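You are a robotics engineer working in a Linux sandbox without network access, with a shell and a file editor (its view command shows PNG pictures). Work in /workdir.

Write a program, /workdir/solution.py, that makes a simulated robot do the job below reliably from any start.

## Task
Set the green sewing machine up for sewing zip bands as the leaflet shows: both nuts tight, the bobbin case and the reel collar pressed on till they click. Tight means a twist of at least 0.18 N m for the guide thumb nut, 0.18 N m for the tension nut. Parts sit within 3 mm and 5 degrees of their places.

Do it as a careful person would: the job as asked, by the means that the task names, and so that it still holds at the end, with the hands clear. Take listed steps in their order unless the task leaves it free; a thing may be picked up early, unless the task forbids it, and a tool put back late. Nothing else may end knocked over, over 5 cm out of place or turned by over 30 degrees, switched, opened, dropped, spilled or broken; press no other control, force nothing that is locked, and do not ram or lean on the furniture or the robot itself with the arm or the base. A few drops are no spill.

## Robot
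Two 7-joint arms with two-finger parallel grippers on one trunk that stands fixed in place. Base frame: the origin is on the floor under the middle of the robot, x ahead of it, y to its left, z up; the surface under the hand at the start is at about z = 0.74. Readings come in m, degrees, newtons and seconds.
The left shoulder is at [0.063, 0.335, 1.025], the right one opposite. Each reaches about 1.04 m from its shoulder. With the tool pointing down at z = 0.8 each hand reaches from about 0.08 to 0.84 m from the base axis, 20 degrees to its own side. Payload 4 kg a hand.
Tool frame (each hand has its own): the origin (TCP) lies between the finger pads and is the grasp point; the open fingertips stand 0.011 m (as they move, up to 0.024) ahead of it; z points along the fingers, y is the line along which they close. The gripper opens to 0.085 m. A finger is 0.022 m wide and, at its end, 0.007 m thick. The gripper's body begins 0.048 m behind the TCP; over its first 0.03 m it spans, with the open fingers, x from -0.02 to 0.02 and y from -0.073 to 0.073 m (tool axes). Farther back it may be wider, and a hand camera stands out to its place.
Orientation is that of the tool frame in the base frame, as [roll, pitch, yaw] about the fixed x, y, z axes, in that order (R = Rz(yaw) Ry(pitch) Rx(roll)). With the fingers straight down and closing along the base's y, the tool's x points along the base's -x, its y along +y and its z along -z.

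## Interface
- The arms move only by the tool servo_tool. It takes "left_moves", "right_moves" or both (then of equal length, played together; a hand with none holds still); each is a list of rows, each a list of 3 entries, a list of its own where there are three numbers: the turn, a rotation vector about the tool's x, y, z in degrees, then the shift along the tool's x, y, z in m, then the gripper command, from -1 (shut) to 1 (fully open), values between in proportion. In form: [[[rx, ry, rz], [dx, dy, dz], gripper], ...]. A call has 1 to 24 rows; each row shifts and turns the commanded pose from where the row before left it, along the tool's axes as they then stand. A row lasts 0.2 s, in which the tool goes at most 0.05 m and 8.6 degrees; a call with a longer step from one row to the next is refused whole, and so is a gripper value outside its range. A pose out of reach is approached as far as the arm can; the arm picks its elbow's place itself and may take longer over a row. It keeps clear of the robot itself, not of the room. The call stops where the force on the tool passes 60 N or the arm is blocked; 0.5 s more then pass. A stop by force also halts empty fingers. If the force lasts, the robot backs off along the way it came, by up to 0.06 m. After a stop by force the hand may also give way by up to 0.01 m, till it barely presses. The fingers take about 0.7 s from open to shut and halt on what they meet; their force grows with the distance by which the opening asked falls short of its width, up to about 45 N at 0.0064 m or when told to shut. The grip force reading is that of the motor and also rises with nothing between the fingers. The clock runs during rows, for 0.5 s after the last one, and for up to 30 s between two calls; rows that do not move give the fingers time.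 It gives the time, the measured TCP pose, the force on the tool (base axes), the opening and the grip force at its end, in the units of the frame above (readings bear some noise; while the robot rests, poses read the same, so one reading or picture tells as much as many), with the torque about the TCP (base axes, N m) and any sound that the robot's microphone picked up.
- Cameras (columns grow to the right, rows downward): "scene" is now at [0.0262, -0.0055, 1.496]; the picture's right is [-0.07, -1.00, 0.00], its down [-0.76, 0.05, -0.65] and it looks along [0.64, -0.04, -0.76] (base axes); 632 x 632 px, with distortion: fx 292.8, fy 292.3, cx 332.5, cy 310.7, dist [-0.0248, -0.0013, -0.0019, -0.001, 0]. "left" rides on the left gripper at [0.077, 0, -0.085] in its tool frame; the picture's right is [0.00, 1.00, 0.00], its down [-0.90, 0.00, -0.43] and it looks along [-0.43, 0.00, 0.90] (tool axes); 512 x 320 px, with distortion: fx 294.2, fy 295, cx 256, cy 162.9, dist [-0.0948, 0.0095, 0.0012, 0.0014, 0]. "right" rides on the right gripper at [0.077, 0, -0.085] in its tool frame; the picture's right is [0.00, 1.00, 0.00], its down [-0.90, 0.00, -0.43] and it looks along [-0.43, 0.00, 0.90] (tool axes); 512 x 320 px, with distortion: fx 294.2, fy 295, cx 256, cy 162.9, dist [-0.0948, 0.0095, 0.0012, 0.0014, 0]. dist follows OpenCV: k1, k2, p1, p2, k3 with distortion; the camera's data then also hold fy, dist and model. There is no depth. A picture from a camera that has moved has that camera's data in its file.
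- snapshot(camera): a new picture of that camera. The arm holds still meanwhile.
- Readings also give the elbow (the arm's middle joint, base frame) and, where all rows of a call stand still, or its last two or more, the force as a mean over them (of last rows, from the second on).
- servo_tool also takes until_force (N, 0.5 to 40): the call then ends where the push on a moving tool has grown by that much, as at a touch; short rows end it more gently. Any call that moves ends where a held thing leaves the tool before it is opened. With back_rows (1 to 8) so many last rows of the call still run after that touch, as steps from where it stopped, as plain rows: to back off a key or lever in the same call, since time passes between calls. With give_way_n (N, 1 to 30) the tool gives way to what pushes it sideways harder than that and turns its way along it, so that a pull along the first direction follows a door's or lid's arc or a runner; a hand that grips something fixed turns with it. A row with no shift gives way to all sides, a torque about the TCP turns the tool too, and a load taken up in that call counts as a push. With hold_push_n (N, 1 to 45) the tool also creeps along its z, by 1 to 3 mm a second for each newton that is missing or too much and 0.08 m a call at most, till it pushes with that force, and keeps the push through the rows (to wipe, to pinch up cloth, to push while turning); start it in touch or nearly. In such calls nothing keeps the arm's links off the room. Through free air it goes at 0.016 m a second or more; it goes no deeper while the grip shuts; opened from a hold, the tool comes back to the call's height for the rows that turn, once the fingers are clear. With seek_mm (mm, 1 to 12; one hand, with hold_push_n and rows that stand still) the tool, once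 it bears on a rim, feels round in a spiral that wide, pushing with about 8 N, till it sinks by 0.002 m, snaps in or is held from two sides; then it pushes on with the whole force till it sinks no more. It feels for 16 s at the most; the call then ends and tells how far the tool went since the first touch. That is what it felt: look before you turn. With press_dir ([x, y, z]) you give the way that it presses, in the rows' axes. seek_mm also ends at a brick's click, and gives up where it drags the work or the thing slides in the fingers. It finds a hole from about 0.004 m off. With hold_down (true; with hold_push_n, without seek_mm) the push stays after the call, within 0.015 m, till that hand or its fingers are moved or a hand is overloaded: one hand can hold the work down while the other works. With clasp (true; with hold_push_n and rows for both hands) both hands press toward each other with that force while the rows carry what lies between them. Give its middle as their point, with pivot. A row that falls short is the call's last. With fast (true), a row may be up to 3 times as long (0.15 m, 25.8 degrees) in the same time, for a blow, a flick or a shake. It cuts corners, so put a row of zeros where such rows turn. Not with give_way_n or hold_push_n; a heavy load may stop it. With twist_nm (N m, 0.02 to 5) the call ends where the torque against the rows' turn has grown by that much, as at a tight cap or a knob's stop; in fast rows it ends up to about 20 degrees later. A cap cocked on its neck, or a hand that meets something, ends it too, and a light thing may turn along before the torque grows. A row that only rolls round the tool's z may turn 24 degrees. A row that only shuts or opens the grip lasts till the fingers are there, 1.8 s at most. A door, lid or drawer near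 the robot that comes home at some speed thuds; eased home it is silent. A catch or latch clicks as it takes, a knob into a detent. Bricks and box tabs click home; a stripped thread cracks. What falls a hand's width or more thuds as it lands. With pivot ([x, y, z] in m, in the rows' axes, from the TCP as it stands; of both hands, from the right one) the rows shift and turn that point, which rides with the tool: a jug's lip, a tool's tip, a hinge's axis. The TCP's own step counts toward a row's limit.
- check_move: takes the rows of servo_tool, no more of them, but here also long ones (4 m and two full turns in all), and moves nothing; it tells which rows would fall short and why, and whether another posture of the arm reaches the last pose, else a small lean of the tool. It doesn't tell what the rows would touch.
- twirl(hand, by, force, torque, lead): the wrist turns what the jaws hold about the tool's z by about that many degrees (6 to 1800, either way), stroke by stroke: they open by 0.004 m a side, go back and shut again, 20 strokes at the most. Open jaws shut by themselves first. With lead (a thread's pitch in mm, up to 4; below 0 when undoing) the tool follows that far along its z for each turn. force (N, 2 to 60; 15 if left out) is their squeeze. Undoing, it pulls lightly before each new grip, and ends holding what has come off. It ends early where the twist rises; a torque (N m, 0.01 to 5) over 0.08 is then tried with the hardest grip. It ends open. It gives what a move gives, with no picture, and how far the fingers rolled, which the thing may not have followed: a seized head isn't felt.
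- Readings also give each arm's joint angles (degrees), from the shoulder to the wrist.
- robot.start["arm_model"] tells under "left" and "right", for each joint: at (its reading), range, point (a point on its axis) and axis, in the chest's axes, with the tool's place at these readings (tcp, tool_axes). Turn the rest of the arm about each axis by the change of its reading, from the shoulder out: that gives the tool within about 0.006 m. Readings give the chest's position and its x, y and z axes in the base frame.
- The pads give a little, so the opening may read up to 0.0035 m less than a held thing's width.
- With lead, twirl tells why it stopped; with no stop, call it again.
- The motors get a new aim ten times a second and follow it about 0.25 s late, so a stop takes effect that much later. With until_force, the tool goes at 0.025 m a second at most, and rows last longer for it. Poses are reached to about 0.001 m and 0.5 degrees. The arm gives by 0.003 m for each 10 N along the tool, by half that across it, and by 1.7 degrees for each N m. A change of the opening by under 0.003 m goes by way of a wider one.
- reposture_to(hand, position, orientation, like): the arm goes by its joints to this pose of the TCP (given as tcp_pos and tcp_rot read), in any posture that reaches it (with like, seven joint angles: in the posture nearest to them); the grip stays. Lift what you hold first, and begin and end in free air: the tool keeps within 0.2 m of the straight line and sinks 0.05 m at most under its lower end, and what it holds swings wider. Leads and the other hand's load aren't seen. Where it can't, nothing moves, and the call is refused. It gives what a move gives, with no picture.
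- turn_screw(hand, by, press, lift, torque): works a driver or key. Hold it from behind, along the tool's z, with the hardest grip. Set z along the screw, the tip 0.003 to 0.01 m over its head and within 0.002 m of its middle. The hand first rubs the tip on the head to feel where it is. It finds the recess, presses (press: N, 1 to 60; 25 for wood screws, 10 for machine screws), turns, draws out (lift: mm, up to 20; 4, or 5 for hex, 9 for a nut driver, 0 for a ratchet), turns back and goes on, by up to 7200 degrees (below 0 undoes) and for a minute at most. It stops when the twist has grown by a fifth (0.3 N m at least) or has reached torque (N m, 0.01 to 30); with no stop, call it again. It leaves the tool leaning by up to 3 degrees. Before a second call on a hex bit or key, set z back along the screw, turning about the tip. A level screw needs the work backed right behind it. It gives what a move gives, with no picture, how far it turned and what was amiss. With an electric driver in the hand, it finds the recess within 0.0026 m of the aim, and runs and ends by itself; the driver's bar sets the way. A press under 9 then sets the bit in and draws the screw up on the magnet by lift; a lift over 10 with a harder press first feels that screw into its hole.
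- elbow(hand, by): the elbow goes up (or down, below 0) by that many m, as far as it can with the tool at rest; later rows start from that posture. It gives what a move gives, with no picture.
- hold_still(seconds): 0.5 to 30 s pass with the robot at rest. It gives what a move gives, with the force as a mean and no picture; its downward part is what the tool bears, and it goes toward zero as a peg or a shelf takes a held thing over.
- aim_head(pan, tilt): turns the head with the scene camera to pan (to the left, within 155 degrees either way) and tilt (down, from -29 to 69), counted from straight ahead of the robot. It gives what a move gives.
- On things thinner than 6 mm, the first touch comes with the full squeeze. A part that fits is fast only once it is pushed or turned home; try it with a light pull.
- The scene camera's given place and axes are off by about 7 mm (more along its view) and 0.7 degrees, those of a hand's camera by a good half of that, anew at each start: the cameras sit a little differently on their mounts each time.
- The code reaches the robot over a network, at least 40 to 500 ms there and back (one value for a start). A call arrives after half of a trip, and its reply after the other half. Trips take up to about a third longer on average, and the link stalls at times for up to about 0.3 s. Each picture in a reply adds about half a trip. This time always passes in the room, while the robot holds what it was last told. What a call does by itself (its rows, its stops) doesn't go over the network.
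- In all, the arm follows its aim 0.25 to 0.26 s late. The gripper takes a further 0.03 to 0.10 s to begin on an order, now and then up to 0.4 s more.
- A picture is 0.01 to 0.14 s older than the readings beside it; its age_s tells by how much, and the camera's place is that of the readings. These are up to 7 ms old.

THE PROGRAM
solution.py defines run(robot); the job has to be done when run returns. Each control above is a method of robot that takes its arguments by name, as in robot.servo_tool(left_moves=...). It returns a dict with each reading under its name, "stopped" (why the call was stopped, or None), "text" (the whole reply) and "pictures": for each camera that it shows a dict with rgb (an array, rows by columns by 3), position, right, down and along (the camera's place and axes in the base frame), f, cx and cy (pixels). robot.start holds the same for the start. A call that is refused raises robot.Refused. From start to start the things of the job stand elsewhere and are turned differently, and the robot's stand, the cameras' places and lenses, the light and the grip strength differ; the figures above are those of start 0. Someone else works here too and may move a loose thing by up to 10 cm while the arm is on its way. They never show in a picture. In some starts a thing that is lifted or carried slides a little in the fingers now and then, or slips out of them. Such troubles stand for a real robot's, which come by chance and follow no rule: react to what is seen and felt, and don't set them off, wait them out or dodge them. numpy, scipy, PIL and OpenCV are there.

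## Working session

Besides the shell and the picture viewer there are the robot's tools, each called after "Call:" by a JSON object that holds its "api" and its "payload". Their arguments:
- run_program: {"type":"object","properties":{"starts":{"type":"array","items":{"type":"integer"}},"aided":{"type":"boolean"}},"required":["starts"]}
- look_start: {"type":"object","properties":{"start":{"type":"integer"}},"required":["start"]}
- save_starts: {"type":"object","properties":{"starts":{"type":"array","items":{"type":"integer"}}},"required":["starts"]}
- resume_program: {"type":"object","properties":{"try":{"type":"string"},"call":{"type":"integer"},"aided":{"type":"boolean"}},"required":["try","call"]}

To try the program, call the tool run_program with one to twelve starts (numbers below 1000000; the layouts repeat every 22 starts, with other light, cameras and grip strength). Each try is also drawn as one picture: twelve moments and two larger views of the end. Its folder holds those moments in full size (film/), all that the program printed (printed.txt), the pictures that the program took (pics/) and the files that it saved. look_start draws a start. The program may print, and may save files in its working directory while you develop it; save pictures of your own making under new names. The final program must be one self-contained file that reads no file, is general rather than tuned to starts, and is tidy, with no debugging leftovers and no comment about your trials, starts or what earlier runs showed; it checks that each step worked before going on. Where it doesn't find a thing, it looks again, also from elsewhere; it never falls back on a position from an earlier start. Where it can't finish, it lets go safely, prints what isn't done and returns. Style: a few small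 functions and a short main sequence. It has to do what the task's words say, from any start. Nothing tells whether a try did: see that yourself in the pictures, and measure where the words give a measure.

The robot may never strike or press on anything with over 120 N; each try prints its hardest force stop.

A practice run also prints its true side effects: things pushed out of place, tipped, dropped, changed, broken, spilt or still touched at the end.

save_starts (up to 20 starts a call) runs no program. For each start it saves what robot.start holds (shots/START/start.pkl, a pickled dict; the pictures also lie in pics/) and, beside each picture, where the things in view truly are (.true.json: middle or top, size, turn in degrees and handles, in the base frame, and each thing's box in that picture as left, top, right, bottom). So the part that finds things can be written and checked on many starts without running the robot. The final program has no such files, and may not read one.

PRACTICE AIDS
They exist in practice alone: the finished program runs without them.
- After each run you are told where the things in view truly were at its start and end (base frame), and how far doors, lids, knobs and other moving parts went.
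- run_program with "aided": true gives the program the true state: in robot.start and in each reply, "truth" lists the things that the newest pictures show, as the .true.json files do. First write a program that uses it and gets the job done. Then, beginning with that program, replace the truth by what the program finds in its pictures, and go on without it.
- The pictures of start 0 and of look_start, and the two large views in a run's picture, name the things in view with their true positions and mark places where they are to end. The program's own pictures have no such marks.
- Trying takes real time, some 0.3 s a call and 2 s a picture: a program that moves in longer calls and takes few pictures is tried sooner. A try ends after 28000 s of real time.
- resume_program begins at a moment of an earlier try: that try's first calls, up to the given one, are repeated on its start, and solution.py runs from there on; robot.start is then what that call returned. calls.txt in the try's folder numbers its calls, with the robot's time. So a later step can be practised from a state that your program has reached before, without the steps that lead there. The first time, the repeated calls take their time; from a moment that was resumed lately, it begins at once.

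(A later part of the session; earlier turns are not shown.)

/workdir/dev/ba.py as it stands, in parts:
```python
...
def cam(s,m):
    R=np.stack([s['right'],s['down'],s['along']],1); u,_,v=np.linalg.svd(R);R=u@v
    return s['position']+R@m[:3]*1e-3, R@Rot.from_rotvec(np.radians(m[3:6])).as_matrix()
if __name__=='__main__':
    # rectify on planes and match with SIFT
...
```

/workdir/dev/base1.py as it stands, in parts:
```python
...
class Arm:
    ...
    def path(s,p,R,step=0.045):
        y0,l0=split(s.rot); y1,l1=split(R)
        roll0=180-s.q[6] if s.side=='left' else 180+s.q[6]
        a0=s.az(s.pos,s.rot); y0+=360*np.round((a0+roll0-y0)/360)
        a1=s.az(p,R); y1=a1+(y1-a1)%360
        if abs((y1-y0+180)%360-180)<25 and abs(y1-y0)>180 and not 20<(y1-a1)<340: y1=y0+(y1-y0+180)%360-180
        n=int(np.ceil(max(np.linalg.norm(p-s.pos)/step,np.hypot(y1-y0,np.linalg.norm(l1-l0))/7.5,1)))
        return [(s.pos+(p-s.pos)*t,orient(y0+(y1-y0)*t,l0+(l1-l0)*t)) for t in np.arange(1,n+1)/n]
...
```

View /workdir/v/a.png

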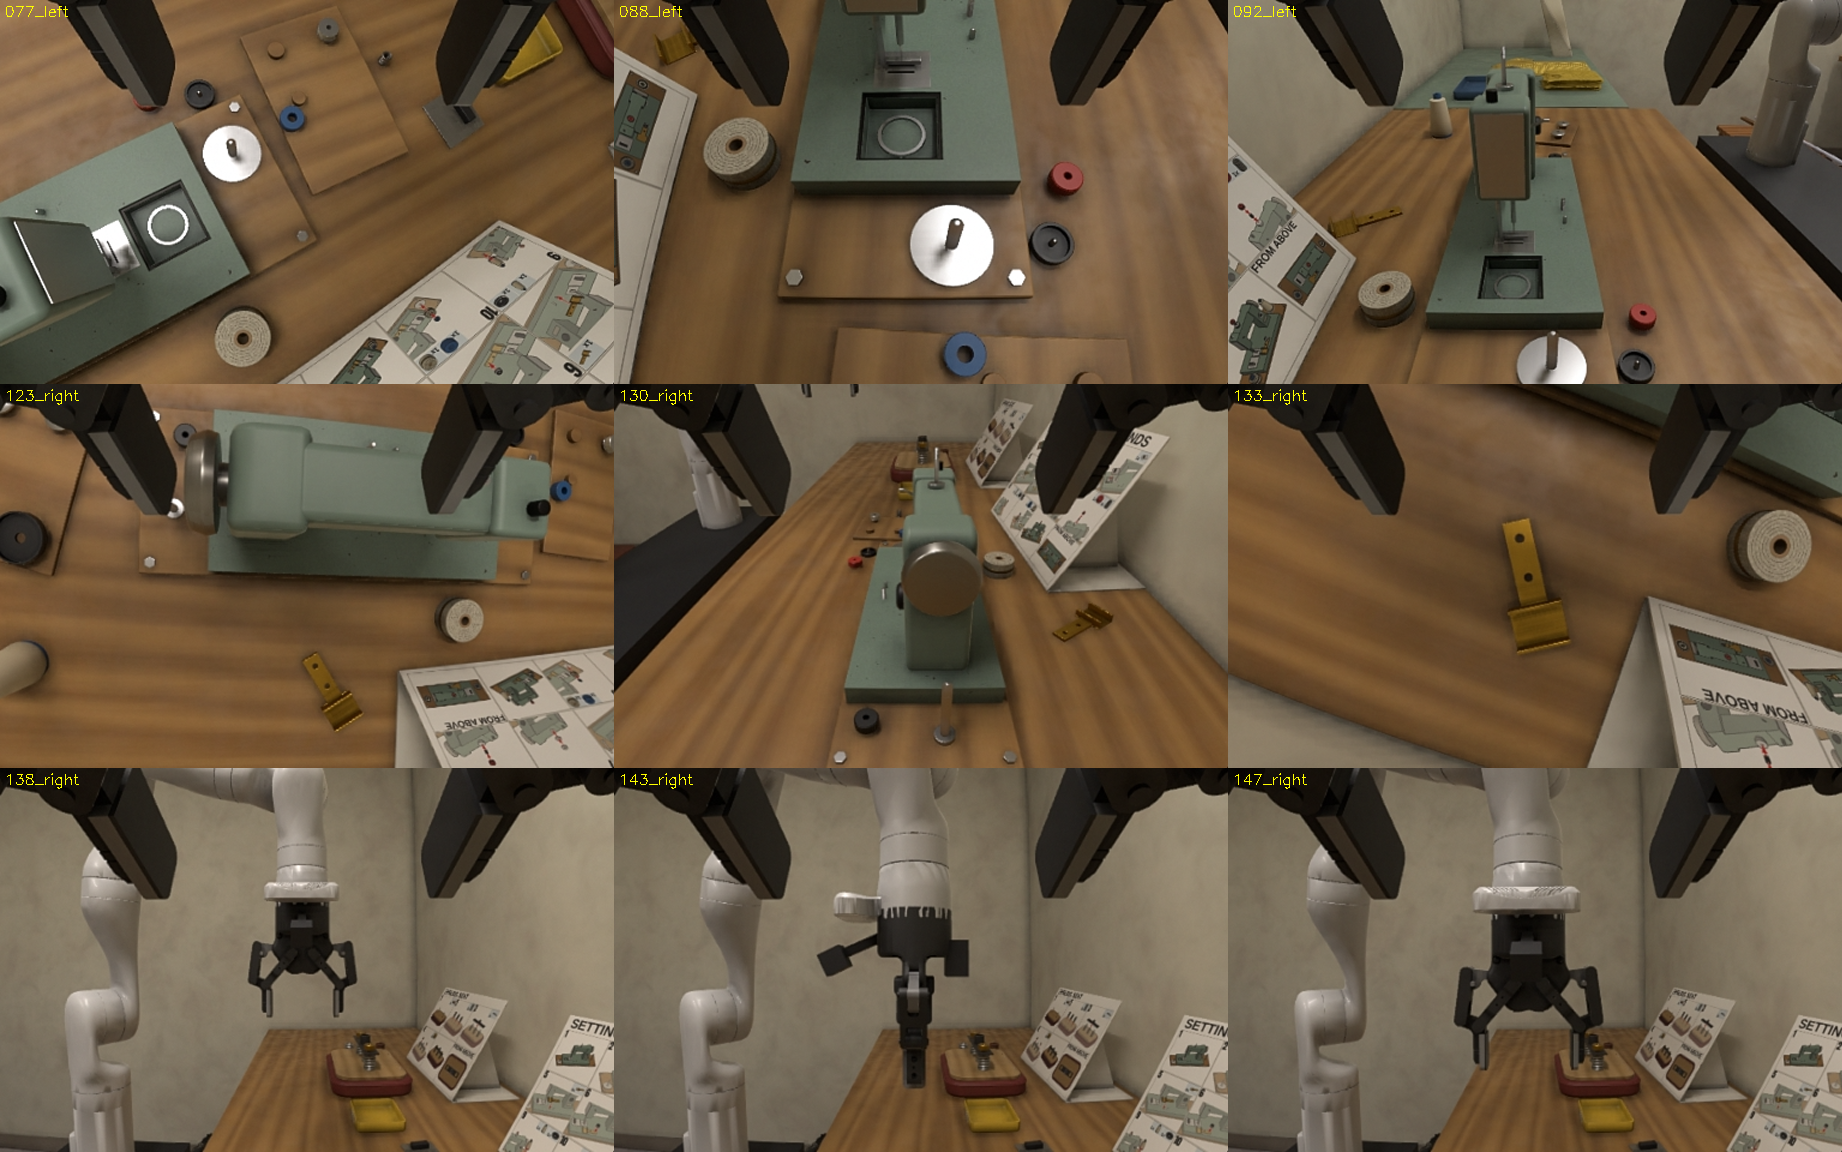

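```bash
cd /workdir; cat > dev/meas.py <<'E'
import pickle,glob,numpy as np,cv2
from scipy.spatial.transform import Rotation as Rot
np.set_printoptions(suppress=True,precision=2,linewidth=150)
K=np.array([[294.2,0,256],[0,295,162.9],[0,0,1]]);D=np.array([-0.0948,0.0095,0.0012,0.0014,0])
MO={'left':np.array([0.078,-4.872,9.126,-0.151,0.023,0.175]),'right':np.array([-1.966,1.179,1.559,-0.33,-0.026,0.131])}
def load(side,i,run='007_start0'):
    s=pickle.load(open(f'runs/{run}/shot_{side}_{i:03d}.pkl','rb')); m=MO[side]
    R=np.stack([s['right'],s['down'],s['along']],1); u,_,v=np.linalg.svd(R);R=u@v
    s['P']=s['tcp']+s['rot']@[0.0767,0,-0.0843]+R@m[:3]*1e-3; s['R']=R@Rot.from_rotvec(np.radians(m[3:6])).as_matrix()
    return s
def proj(s,X):
    c=(X-s['P'])@s['R']; x=c[...,0]/c[...,2];y=c[...,1]/c[...,2];r=np.minimum(x*x+y*y,2);k=1+D[0]*r+D[1]*r*r
    return np.stack([256+294.2*(x*k+2*D[2]*x*y+D[3]*(r+2*x*x)),162.9+295*(y*k+D[2]*(r+2*y*y)+2*D[3]*x*y)],-1)
def rect(s,O,a,b,ra,rb,sc=2,grid=10,gain=1.3):
    """a to the right, b up; ranges in mm"""
    A,B=np.meshgrid(np.arange(ra[0],ra[1],1/sc),np.arange(rb[1],rb[0],-1/sc))
    uv=proj(s,np.array(O)+A[...,None]*np.array(a)*1e-3+B[...,None]*np.array(b)*1e-3).astype('f4')
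    im=cv2.convertScaleAbs(cv2.remap(s['rgb'][...,::-1],uv[...,0],uv[...,1],cv2.INTER_CUBIC),alpha=gain)
    o=im.copy()
    for x in range(-(-ra[0]//grid)*grid,ra[1],grid):
        X=int((x-ra[0])*sc); cv2.line(o,(X,0),(X,9999),(0,255,255) if x%(5*grid)==0 else (255,255,255),1)
    for y in range(-(-rb[0]//grid)*grid,rb[1],grid):
        Y=int((rb[1]-y)*sc); cv2.line(o,(0,Y),(9999,Y),(0,255,255) if y%(5*grid)==0 else (255,255,255),1)
    im=cv2.addWeighted(im,.8,o,.2,0)
    for x in range(-(-ra[0]//(5*grid))*5*grid,ra[1],5*grid): cv2.putText(im,str(x),(int((x-ra[0])*sc),12),0,0.4,(0,255,255),1)
    for y in range(-(-rb[0]//(5*grid))*5*grid,rb[1],5*grid): cv2.putText(im,str(y),(0,int((rb[1]-y)*sc)),0,0.4,(0,255,255),1)
    return im
E
python3 - <<'E'
from dev.meas import *
ims=[rect(load(*k),[0,0,.78],[0,-1,0],[1,0,0],(-250,400),(470,720),2) for k in(('left',0),('right',0),('right',7),('left',8))]
cv2.imwrite('v/a.png',np.vstack([ims[0],ims[1],np.hstack([ims[3][:,:650],ims[2][:,650:]])]))
E
```

```text
(no output)
```

View /workdir/v/a.png

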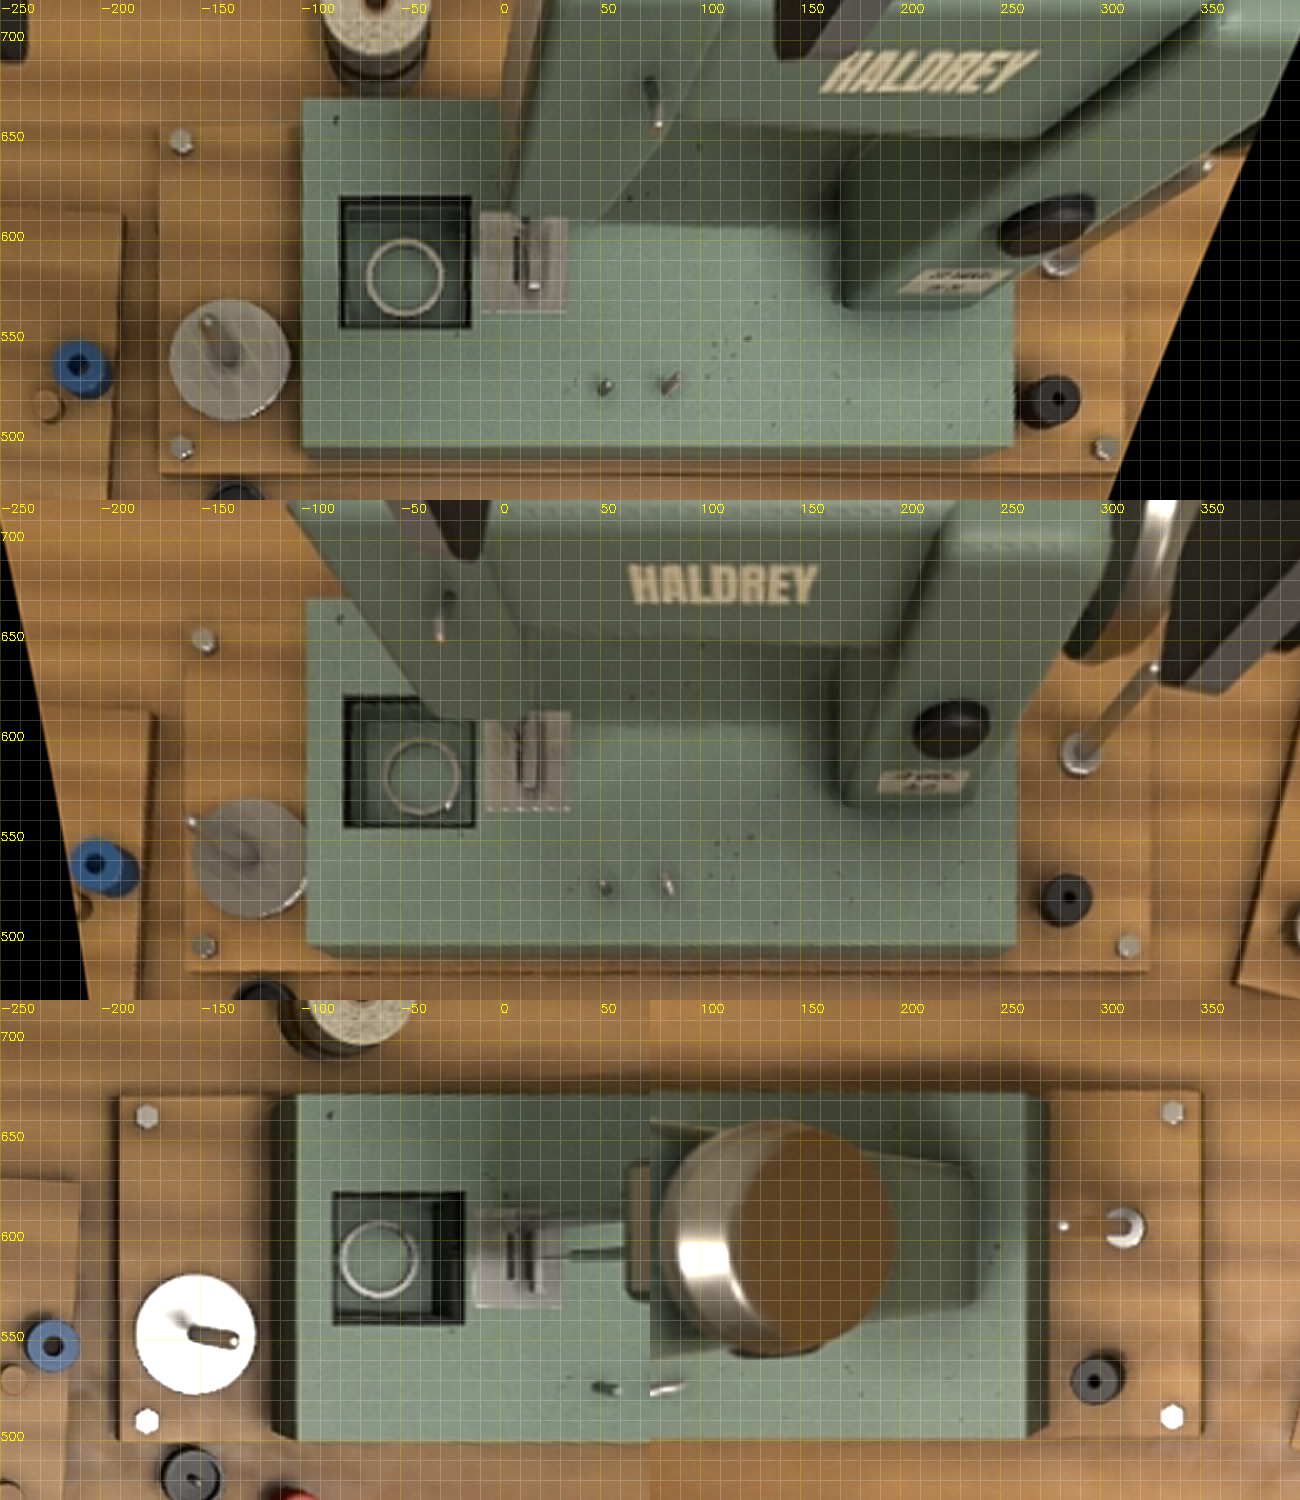

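```bash
cd /workdir; python3 - <<'E'
from dev.meas import *
a=rect(load('right',2),[.56,-.08,0],[0,-1,0],[0,0,1],(-170,260),(740,1030),2.2,gain=1.5)
b=rect(load('left',3),[.56,-.08,0],[0,-1,0],[0,0,1],(-170,260),(740,1030),2.2,gain=1.5)
c=rect(load('left',10),[.587,0.005,0],[-1,0,0],[0,0,1],(-110,105),(740,1030),2.2,gain=1.5)
d=rect(load('right',8),[.587,-0.27,0],[1,0,0],[0,0,1],(-110,105),(740,1030),2.2,gain=1.5)
e=rect(load('right',6),[.587,-0.08,.955],[0,-1,0],[1,0,0],(-170,260),(-145,145),2.2,gain=1.5)
lo=np.hstack([c,d,e]); hi=np.hstack([a,b]); w=min(lo.shape[1],hi.shape[1]);h=min(a.shape[0],e.shape[0])
cv2.imwrite('v/a.png',np.vstack([hi[:,:w],lo[:,:w]]))
E
```

```text
(no output)
```

View /workdir/v/a.png

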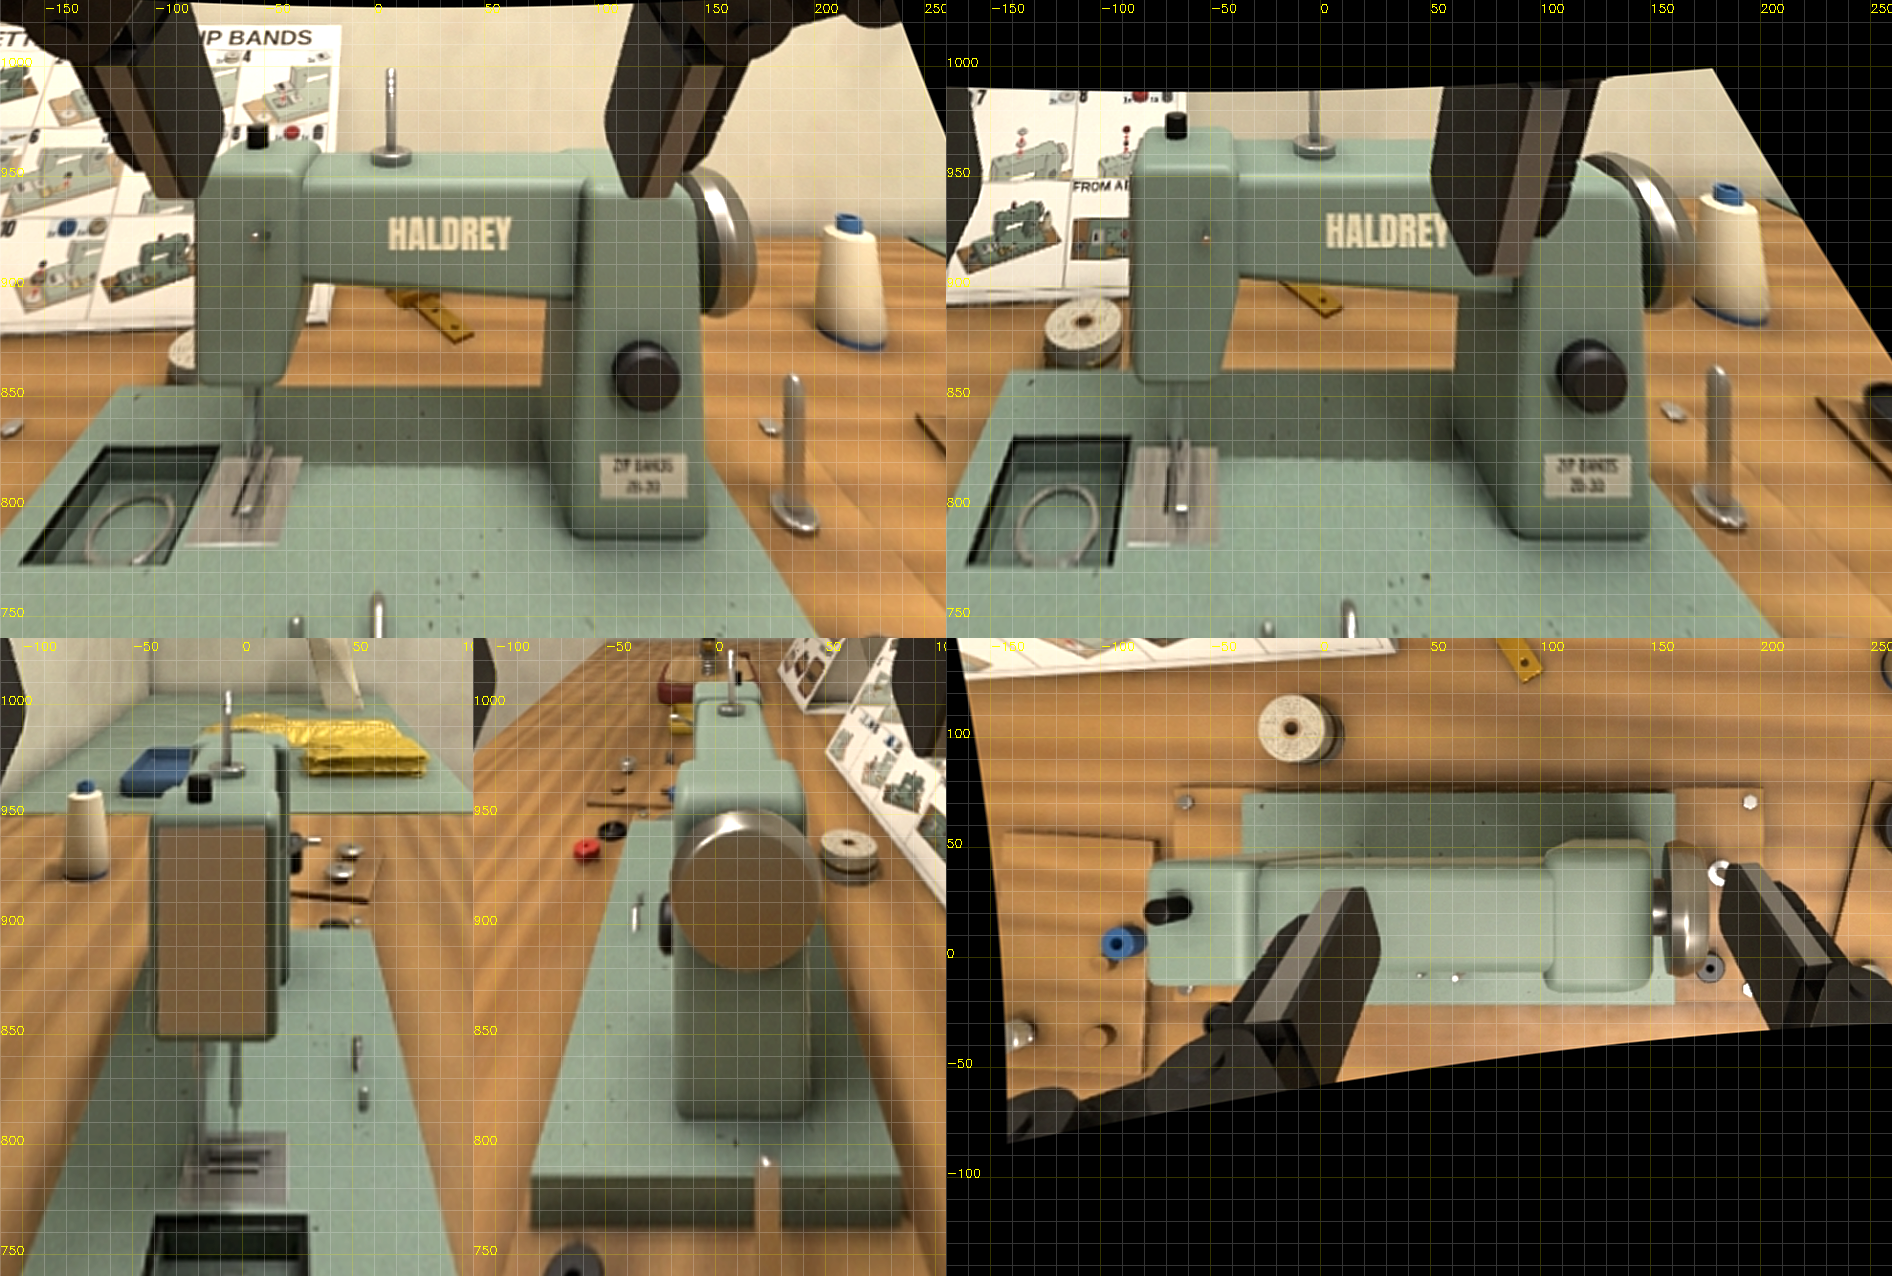

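```bash
cd /workdir
cat > dev/geo.py <<'E'
import sys; sys.path.insert(0,'.')
from dev.meas import *
from dev import meas
V=[load('left',i) for i in range(12)]+[load('right',i) for i in range(10)]
for s in V: s['img']=s['rgb'].astype('f4')
G=dict(x=587.,y=-80.,yaw=-90.,bu=180.,bv=88.,bz=776.,qu=-127.,qv=2.5,qw=33.5,qh=33.5,ru=-127.,rv=2.,rz=760.,ro=20.5,ri=17.5,
 pu=-222.,pv=-33.,pz=754.,pr=32.,lu=-222.,lv=-33.,lr=5.,cu=218.,cv=18.,cr=4.5,tu=0.,tv=14.,tr=3.,su=3.,sv=-60.,sr=3.,nu=-27.,nv=-60.,nr=3.,
 boltu=248.,boltv=82.,boltz=753.,boltr=5.5,nu0=-89.,nu1=-45.,nv0=-22.,nv1=25.)
names=list(G)
BOX=np.array([[-90,-32,-16,46,845,960],[-35,100,-10,42,888,953],[83,154,-22,54,777,953],[148,174,-20,52,880,950],[-178,178,-86,-34,750,774],[-178,178,38,86,750,774],[-178,-158,-86,86,750,774],[-96,178,-86,86,750,774]],float)
def line(a,b,n): 
    t=(np.arange(n)+.5)/n; a=np.array(a,float);b=np.array(b,float); return a+t[:,None]*(b-a),np.tile((b-a)/np.linalg.norm(b-a),(n,1))
def rect4(u0,u1,v0,v1,z,n,m):
    c=[(u0,v0,z),(u1,v0,z),(u1,v1,z),(u0,v1,z)]; L=[line(c[i],c[(i+1)%4],(n,m)[i%2]) for i in range(4)]
    return np.vstack([l[0] for l in L]),np.vstack([l[1] for l in L])
def circ(u,v,z,r,n):
    a=np.arange(n)*2*np.pi/n; return np.c_[u+r*np.cos(a),v+r*np.sin(a),z+0*a],np.c_[-np.sin(a),np.cos(a),0*a]
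def post(u,v,r,z0,z1,eye,n):
    d=np.array([u,v])-eye[:2];d/=np.linalg.norm(d);o=r*np.array([-d[1],d[0]])
    a=line((u+o[0],v+o[1],z0),(u+o[0],v+o[1],z1),n);b=line((u-o[0],v-o[1],z1),(u-o[0],v-o[1],z0),n)
    return np.vstack([a[0],b[0]]),np.vstack([a[1],b[1]])
LUM=np.ones(3)/3**.5;GR=np.array([1,-1,-1.])/3**.5
def model(x,k,extra=False):
    g=dict(zip(names,x)); s=dict(V[k]); n=len(names); m=x[n:n+6] if s['side']=='left' else x[n+6:n+12]
    s['P']=s['P']+s['R']@m[:3]*1e-3+x[n+15+6*k:n+18+6*k]*1e-3; s['R']=Rot.from_rotvec(np.radians(x[n+18+6*k:n+21+6*k])).as_matrix()@s['R']@Rot.from_rotvec(np.radians(m[3:])).as_matrix()
    Rz=Rot.from_euler('z',g['yaw'],degrees=True).as_matrix();O=np.array([g['x'],g['y'],0]);eye=(s['P']*1e3-O)@Rz
    E=[rect4(-g['bu'],g['bu'],-g['bv'],g['bv'],g['bz'],40,24),rect4(g['qu']-g['qw'],g['qu']+g['qw'],g['qv']-g['qh'],g['qv']+g['qh'],g['bz'],12,12),
       circ(g['ru'],g['rv'],g['rz'],g['ro'],24),circ(g['ru'],g['rv'],g['rz'],g['ri'],24),circ(g['pu'],g['pv'],g['pz'],g['pr'],32),
       post(g['lu'],g['lv'],g['lr'],765,795,eye,8),post(g['cu'],g['cv'],g['cr'],770,815,eye,8),post(g['tu'],g['tv'],g['tr'],962,985,eye,8),
       post(g['su'],g['sv'],g['sr'],779,788,eye,4),post(g['nu'],g['nv'],g['nr'],777,781,eye,3),rect4(g['nu0'],g['nu1'],g['nv0'],g['nv1'],g['bz'],6,6)]
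    E+=[circ(a*g['boltu'],b*g['boltv'],g['boltz'],g['boltr'],8) for a in(-1,1) for b in(-1,1)]
    X=np.vstack([e[0] for e in E]);T=np.vstack([e[1] for e in E])
    def pj(X): return (proj(s,(X@Rz.T+O)*1e-3)-[256,162.9])*(1+x[n+12]/100)+[256,162.9]+x[n+13:n+15]
    uv=pj(X)
    if not extra: return uv
    t=pj(X+T*.1)-uv;L=np.linalg.norm(t,axis=1);t/=L[:,None];N=np.c_[-t[:,1],t[:,0]]
    d=eye-X;t0=(BOX[None,:,0::2]-X[:,None])/d[:,None];t1=(BOX[None,:,1::2]-X[:,None])/d[:,None]
    hid=((np.minimum(t0,t1).max(2)<np.maximum(t0,t1).min(2))&(np.minimum(t0,t1).max(2)>0)).any(1)
    ok=~hid&(uv[:,0]>6)&(uv[:,0]<505)&(uv[:,1]>6)&(uv[:,1]<313)&~((uv[:,1]>205)&(abs(uv[:,0]-256)>92)&(abs(uv[:,0]-256)<150+(uv[:,1]-205)*1.3))&(L>0.03)&((X@Rz.T+O-s['P']*1e3)@s['R'][:,2]>50)
    grp=np.concatenate([[i]*len(e[0]) for i,e in enumerate(E)])
    return uv,N,ok,grp
def edges(img,uv,N,reach,pol):
    st=np.arange(-reach-1,reach+1.01,.25);T=np.c_[N[:,1],-N[:,0]]
    pr=0
    for o in(-1,0,1):
        p=((uv+o*T)[:,None]+N[:,None]*st[:,None]).astype('f4');pr=pr+cv2.remap(img,p[...,0],p[...,1],cv2.INTER_CUBIC)/3
    d=pr[:,4:]-pr[:,:-4];st=st[2:-2];g=np.linalg.norm(d,axis=2)
    g=np.where(pol[:,None]==0,g,np.maximum(0,pol[:,None]*(d@LUM)))
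    pk=(g[:,1:-1]>=g[:,2:])&(g[:,1:-1]>g[:,:-2]);sc=pk*g[:,1:-1]*np.exp(-.5*(st[1:-1]/reach*1.3)**2)
    i=sc.argmax(1)+1;r=np.arange(len(i));a,b,c=g[r,i-1],g[r,i],g[r,i+1]
    return st[i]+.25*.5*(a-c)/np.minimum(a-2*b+c,-1e-6),np.where(sc.max(1)>0,b,0)
def run(x,sig,reaches):
    x0=x.copy();n=len(names)
    for reach in reaches:
        A=[];b=[];W=[];GG=[]
        for k in range(len(V)):
            uv,N,ok,grp=model(x,k,True)
            if ok.sum()<10: continue
            pol=np.select([grp==1,grp==2,grp==3],[1,-1,1],0)
            off,st=edges(V[k]['img'],uv,N,reach,pol);ok&=st>4
            J=np.zeros((len(uv),len(x)))
            for j in list(range(n+15))+list(range(n+15+6*k,n+21+6*k)):
                y=x.copy();y[j]+=.01;J[:,j]=((model(y,k)-uv)*N).sum(1)/.01
            A.append(J[ok]);b.append(off[ok]);W.append(np.minimum(st[ok]/15,1));GG.append(np.c_[grp[ok],np.full(ok.sum(),k)])
        A=np.vstack(A);b=np.concatenate(b);W=np.concatenate(W);GG=np.vstack(GG);d=0*x
        for _ in range(6):
            r=b-A@d;w=W/(1+(r/(reach*.15))**2)/.09
            d=np.linalg.solve(A.T@(A*w[:,None])+np.diag(1/sig**2),A.T@(w*b)+(x0-x)/sig**2)
        x=x+d
    print('med',np.median(abs(r)),[round(np.median(abs(r[GG[:,0]==i])),2).item() for i in range(15)])
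    return x
if __name__=='__main__':
    x=np.r_[list(G.values()),np.zeros(15+6*len(V))];n=len(names)
    sig=np.r_[np.full(n,5.),[3,3,3,.5,.5,.5]*2,[1e-4]*3,[1e-4]*6*len(V)]
    x=run(x,sig,(4,3,2,1.5,1.5));print({k:round(v,2).item() for k,v in zip(names,x)},x[n:n+15])
    sig[n+12:n+15]=2;x=run(x,sig,(1.5,1.5));print(x[n:n+15],x[:6])
    sig[n+15:]=[.7,.7,.7,.08,.08,.08]*len(V);x=run(x,sig,(1.5,1.5,1.5));print({k:round(v,2).item() for k,v in zip(names,x)},x[n:n+15])
    for k,s in enumerate(V): print(k,x[n+15+6*k:n+21+6*k],'cam-tcp',(s['position']-(s['tcp']+s['rot']@[0.0767,0,-0.0843]))*1e3)
    pickle.dump(x,open('dev/geo.pkl','wb'))
    ims=[]
    for k in(2,9,14,19):
        uv,N,ok,_=model(x,k,True);im=cv2.resize(V[k]['rgb'][...,::-1],None,fx=1.5,fy=1.5,interpolation=cv2.INTER_CUBIC)
        for p in uv[ok]: cv2.circle(im,tuple(((p+.5)*1.5-.5).round().astype(int).tolist()),1,(0,0,255),-1)
        ims.append(im[::-1,::-1])
    cv2.imwrite('v/a.png',np.vstack([np.hstack(ims[:2]),np.hstack(ims[2:])]))
E
time python3 dev/geo.py
```

```text
med 0.1562258196765028 [0.15, 0.12, 0.14, 0.15, 0.15, 0.15, 0.16, 0.32, 0.23, 0.09, 0.3, 0.18, 0.18, 0.2, 0.21]
{'x': 586.65, 'y': -80.3, 'yaw': -89.96, 'bu': 179.9, 'bv': 87.88, 'bz': 775.66, 'qu': -127.92, 'qv': 4.85, 'qw': 33.72, 'qh': 33.8, 'ru': -128.0, 'rv': 4.96, 'rz': 761.06, 'ro': 20.36, 'ri': 17.49, 'pu': -221.99, 'pv': -35.11, 'pz': 753.8, 'pr': 31.88, 'lu': -221.96, 'lv': -35.12, 'lr': 4.89, 'cu': 221.92, 'cv': 20.09, 'cr': 4.92, 'tu': 1.75, 'tv': 14.57, 'tr': 0.04, 'su': 3.48, 'sv': -59.26, 'sr': 2.04, 'nu': -28.04, 'nv': -60.0, 'nr': 2.98, 'boltu': 247.95, 'boltv': 81.96, 'boltz': 753.75, 'boltr': 5.75, 'nu0': -89.86, 'nu1': -46.12, 'nv0': -18.93, 'nv1': 30.06} [-0.23 -0.03  0.05 -0.02  0.05 -0.   -0.44  0.   -0.5  -0.05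  0.08 -0.03  0.   -0.   -0.  ]
med 0.15237961210474701 [0.15, 0.12, 0.14, 0.14, 0.15, 0.17, 0.16, 0.15, 0.3, 0.09, 0.3, 0.18, 0.17, 0.21, 0.22]
[-0.4  -0.08 -0.6   0.16 -0.07 -0.01 -0.98 -0.2  -1.24  0.11  0.01 -0.04  0.23 -0.81 -0.97] [586.64 -80.32 -89.96 179.91  87.86 775.6 ]
med 0.10557063259888659 [0.09, 0.09, 0.1, 0.09, 0.11, 0.14, 0.06, 0.13, 0.28, 0.07, 0.23, 0.17, 0.15, 0.17, 0.18]
{'x': 586.72, 'y': -80.12, 'yaw': -89.98, 'bu': 179.89, 'bv': 87.8, 'bz': 775.58, 'qu': -127.98, 'qv': 4.93, 'qw': 33.66, 'qh': 33.74, 'ru': -128.04, 'rv': 5.02, 'rz': 760.87, 'ro': 20.34, 'ri': 17.49, 'pu': -221.84, 'pv': -35.08, 'pz': 753.63, 'pr': 31.84, 'lu': -221.94, 'lv': -34.99, 'lr': 4.9, 'cu': 221.67, 'cv': 19.97, 'cr': 4.94, 'tu': 1.96, 'tv': 13.14, 'tr': 0.0, 'su': 3.23, 'sv': -59.25, 'sr': 2.19, 'nu': -28.1, 'nv': -59.87, 'nr': 2.96, 'boltu': 247.89, 'boltv': 81.9, 'boltz': 753.61, 'boltr': 5.73, 'nu0': -89.92, 'nu1': -45.93, 'nv0': -18.74, 'nv1': 30.24} [-0.24  0.56 -0.15 -0.03 -0.07 -0.03 -0.57  0.26 -0.92 -0.11 -0.02 -0.05  0.18 -0.7   0.52]
0 [ 0.42  0.1   0.01 -0.01  0.01 -0.02] cam-tcp [-0.15 -0.73 -0.07]
1 [-0.14  0.08 -0.42 -0.01 -0.03  0.01] cam-tcp [ 0.19 -0.53 -0.3 ]
2 [-0.16  0.13 -0.42  0.01 -0.05 -0.01] cam-tcp [-0.01 -0.54 -0.04]
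3 [ 0.14 -0.27  0.64  0.08  0.03  0.01] cam-tcp [-0.01 -0.87 -0.03]
4 [-0.1  -0.3   0.14 -0.   -0.03  0.01] cam-tcp [-0.08 -0.99  0.13]
5 [ 0.21 -0.04  0.03  0.02 -0.   -0.01] cam-tcp [ 0.14 -0.78 -0.3 ]
6 [ 0.23  0.1   0.2   0.05  0.03 -0.02] cam-tcp [ 0.19 -0.58  0.02]
7 [ 0.08  0.05 -0.16  0.03  0.01 -0.05] cam-tcp [ 0.1  -0.82  0.33]
8 [ 0.08  0.01  0.12  0.02 -0.    0.02] cam-tcp [ 0.18 -0.85  0.03]
9 [ 0.05 -0.07 -0.12  0.02 -0.01  0.02] cam-tcp [ 0.34 -0.5   0.  ]
10 [ 0.58 -0.03  0.21  0.1   0.07  0.02] cam-tcp [ 0.31 -0.39 -0.15]
11 [-0.12 -0.03 -0.01  0.01 -0.03  0.05] cam-tcp [ 0.21 -0.67 -0.27]
12 [-0.3   0.05  0.37 -0.02  0.01 -0.02] cam-tcp [-0.91  0.12  0.1 ]
13 [ 0.09 -0.18  0.04  0.08 -0.01  0.02] cam-tcp [-0.72  1.03  0.12]
14 [-0.28 -0.01 -0.17  0.08 -0.04 -0.01] cam-tcp [-0.55  0.8   0.12]
15 [-0.07  0.04 -0.44 -0.03  0.02  0.02] cam-tcp [-0.92  0.55 -0.03]
16 [-0.12 -0.13 -0.    0.01  0.    0.07] cam-tcp [-0.46  0.68  0.4 ]
17 [-0.03  0.06 -0.08  0.03 -0.01  0.  ] cam-tcp [-0.41  0.68  0.42]
18 [-0.07  0.06 -0.03  0.03 -0.02  0.01] cam-tcp [-0.33  0.88  0.06]
19 [-0.06  0.37  0.02 -0.02 -0.01 -0.02] cam-tcp [-0.41  0.5   0.5 ]
20 [-0.42  0.02  0.08  0.04  0.    0.  ] cam-tcp [-0.39  0.77  0.13]
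21 [0. 0. 0. 0. 0. 0.] cam-tcp [-0.26  0.63  0.08]
real	0m39.725s
user	0m41.491s
sys	0m0.663s
```

View /workdir/v/a.png

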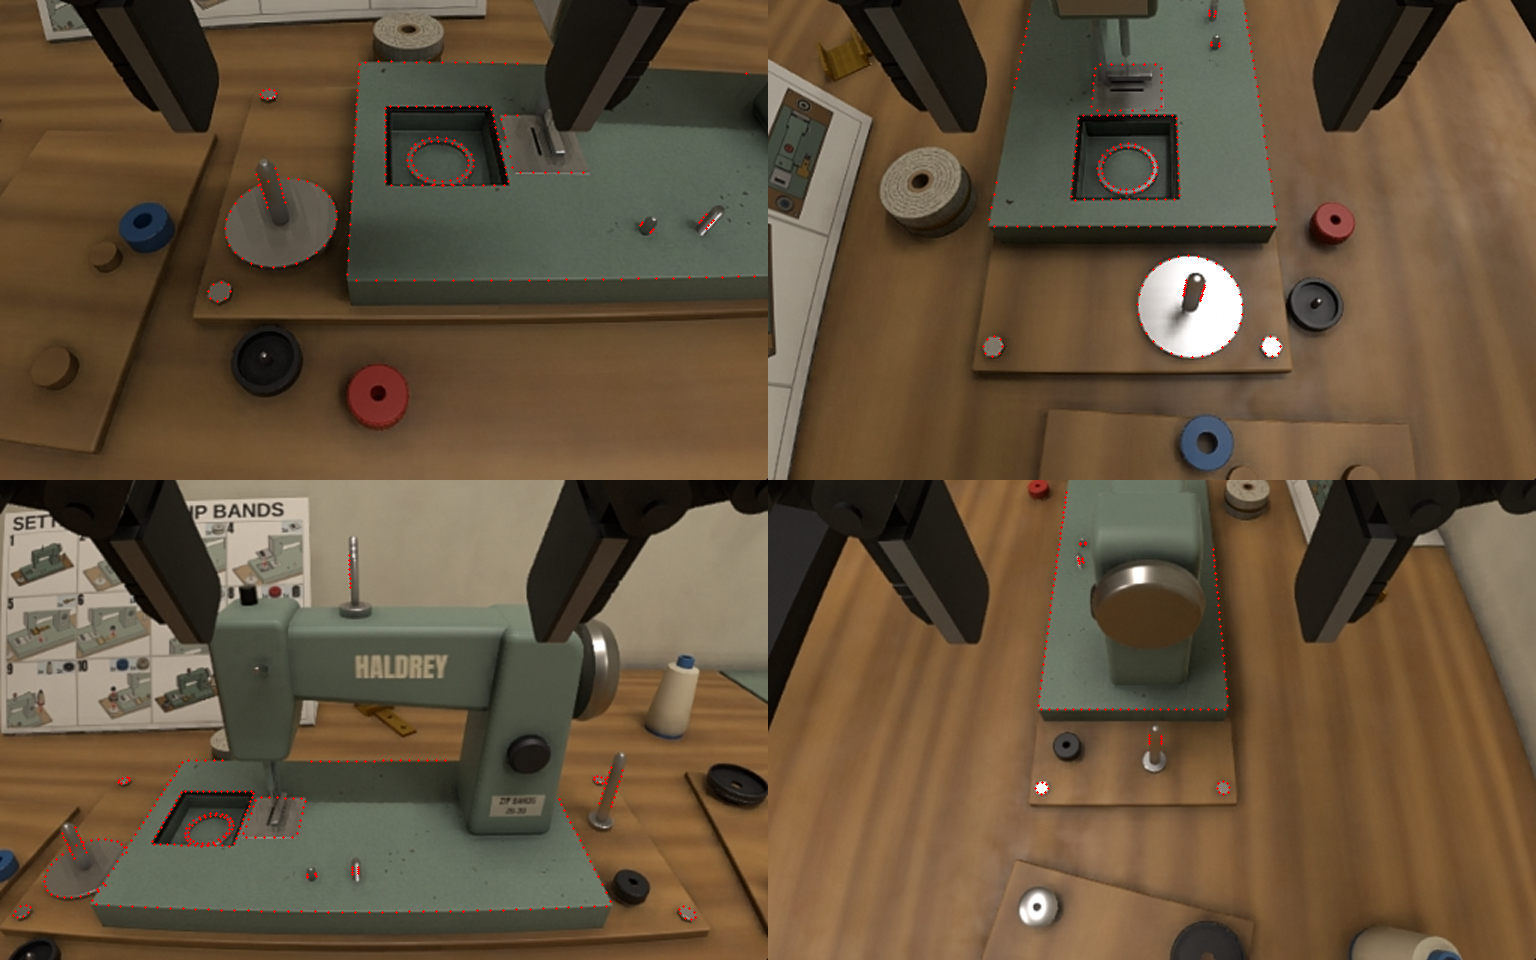

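```bash
cd /workdir; cat > dev/geo2.py <<'E'
import sys; sys.path.insert(0,'.')
from dev.geo import *
x=pickle.load(open('dev/geo.pkl','rb'));n=len(names);x[n+12:]=0
for k,v in dict(tu=5,tv=15,tr=3,su=4,sv=-60,sr=3).items(): x[names.index(k)]=v
Rn=np.mean([s['rot'].T@s['R'] for s in V[:12]],0),np.mean([s['rot'].T@s['R'] for s in V[12:]],0)
for s in V:
    u,_,v=np.linalg.svd(Rn[s['side']=='right']); s['R']=s['rot']@u@v
sig=np.r_[np.full(n,5.),[3,3,3,.5,.5,.5]*2,[1e-4]*3,[1e-4]*6*len(V)]
for k in('tr','sr'): sig[names.index(k)]=.01
x=run(x,sig,(1.5,1.5,1.5,1.5));print({k:round(v,2).item() for k,v in zip(names,x)},x[n:n+15])
sig[n+12:n+15]=2;x=run(x,sig,(1.5,1.5));print(x[n:n+15],x[:6])
ims=[]
for k,(u,v,z0,z1) in [(14,(5,15,940,1010)),(10,(5,15,940,1010)),(20,(5,15,940,1010)),(2,(4,-60,765,835)),(14,(4,-60,765,835)),(14,(-28,-60,765,835)),(10,(-222,-35,745,815)),(14,(222,20,745,845))]:
    s=V[k];O=np.array([586.7+v,-80.15-u,0])*1e-3;d=O-s['P'];d[2]=0;d/=np.linalg.norm(d)
    ims.append(rect(s,O,[d[1],-d[0],0],[0,0,1],(-20,20),(z0,z0+100),5,grid=5,gain=1.4))
cv2.imwrite('v/a.png',np.hstack(ims))
E
python3 dev/geo2.py
```

```text
med 0.16526272470843031 [0.16, 0.14, 0.15, 0.14, 0.18, 0.23, 0.15, 0.24, 0.34, 0.14, 0.29, 0.19, 0.19, 0.22, 0.21]
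{'x': 587.04, 'y': -79.81, 'yaw': -89.98, 'bu': 179.98, 'bv': 87.83, 'bz': 775.59, 'qu': -128.04, 'qv': 4.91, 'qw': 33.71, 'qh': 33.76, 'ru': -128.13, 'rv': 5.01, 'rz': 760.95, 'ro': 20.35, 'ri': 17.49, 'pu': -222.0, 'pv': -35.14, 'pz': 753.84, 'pr': 31.84, 'lu': -222.05, 'lv': -35.12, 'lr': 4.92, 'cu': 222.09, 'cv': 20.16, 'cr': 4.92, 'tu': 5.07, 'tv': 15.24, 'tr': 3.0, 'su': 3.83, 'sv': -59.9, 'sr': 3.0, 'nu': -28.08, 'nv': -59.89, 'nr': 2.97, 'boltu': 248.06, 'boltv': 81.98, 'boltz': 753.73, 'boltr': 5.74, 'nu0': -89.98, 'nu1': -45.98, 'nv0': -18.92, 'nv1': 30.16} [ 0.15  0.14  0.28 -0.    0.03 -0.03 -0.49  0.99 -0.53  0.1   0.09 -0.03  0.   -0.   -0.  ]
med 0.16279333914964525 [0.15, 0.14, 0.15, 0.14, 0.17, 0.2, 0.17, 0.24, 0.39, 0.19, 0.27, 0.17, 0.18, 0.18, 0.23]
[-0.02  0.11  0.28  0.08 -0.11 -0.03 -1.03  0.92 -0.68  0.17 -0.01 -0.03  0.03 -0.89 -0.44] [587.02 -79.85 -89.98 180.02  87.83 775.59]
```

View /workdir/v/a.png

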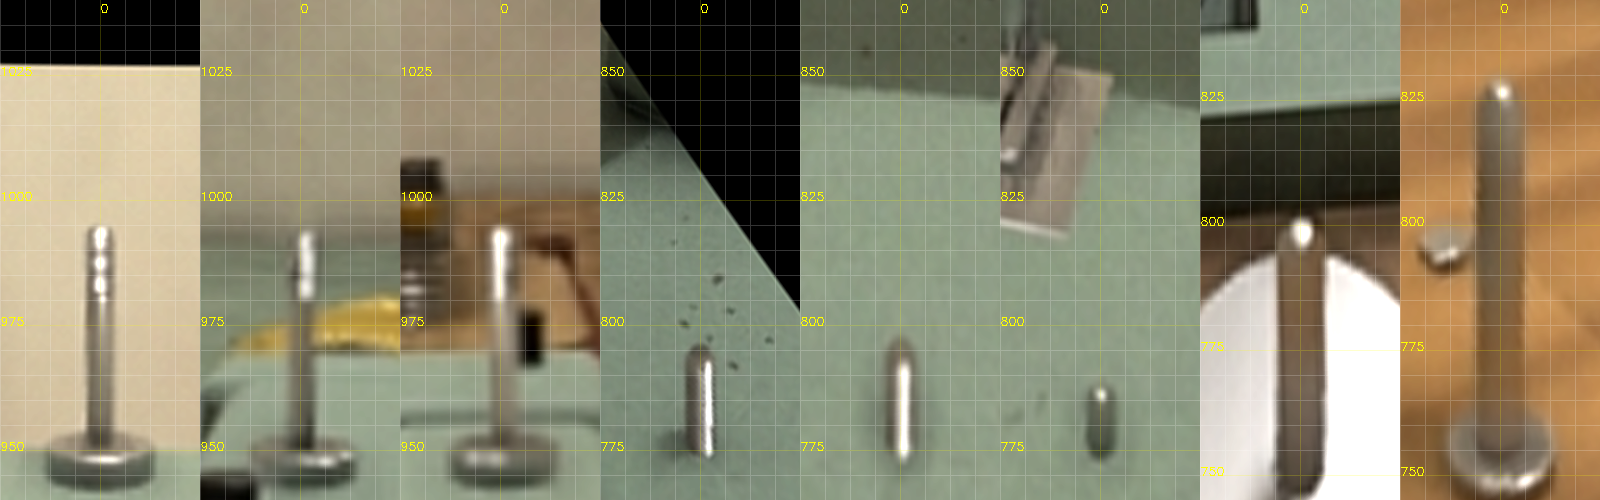

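```bash
cd /workdir
python3 - <<'E'
from dev.meas import *
a=rect(load('right',12),[.3994,.1187,1.02],[1,0,0],[0,0,1],(-120,90),(-40,290),2.6,gain=1.6)
b=rect(load('right',13),[.4002,.1213,1.0197],[1,0,0],[0,0,1],(-90,90),(-40,290),2.6,gain=1.6)
c=rect(load('right',14),[.4002,.1213,1.0197],[1,0,0],[0,0,1],(-90,90),(-40,290),2.6,gain=1.6)
cv2.imwrite('v/a.png',np.hstack([a,b,c])); print(load('right',12)['P'])
E
```

```text
[ 0.41 -0.24  1.12]
```

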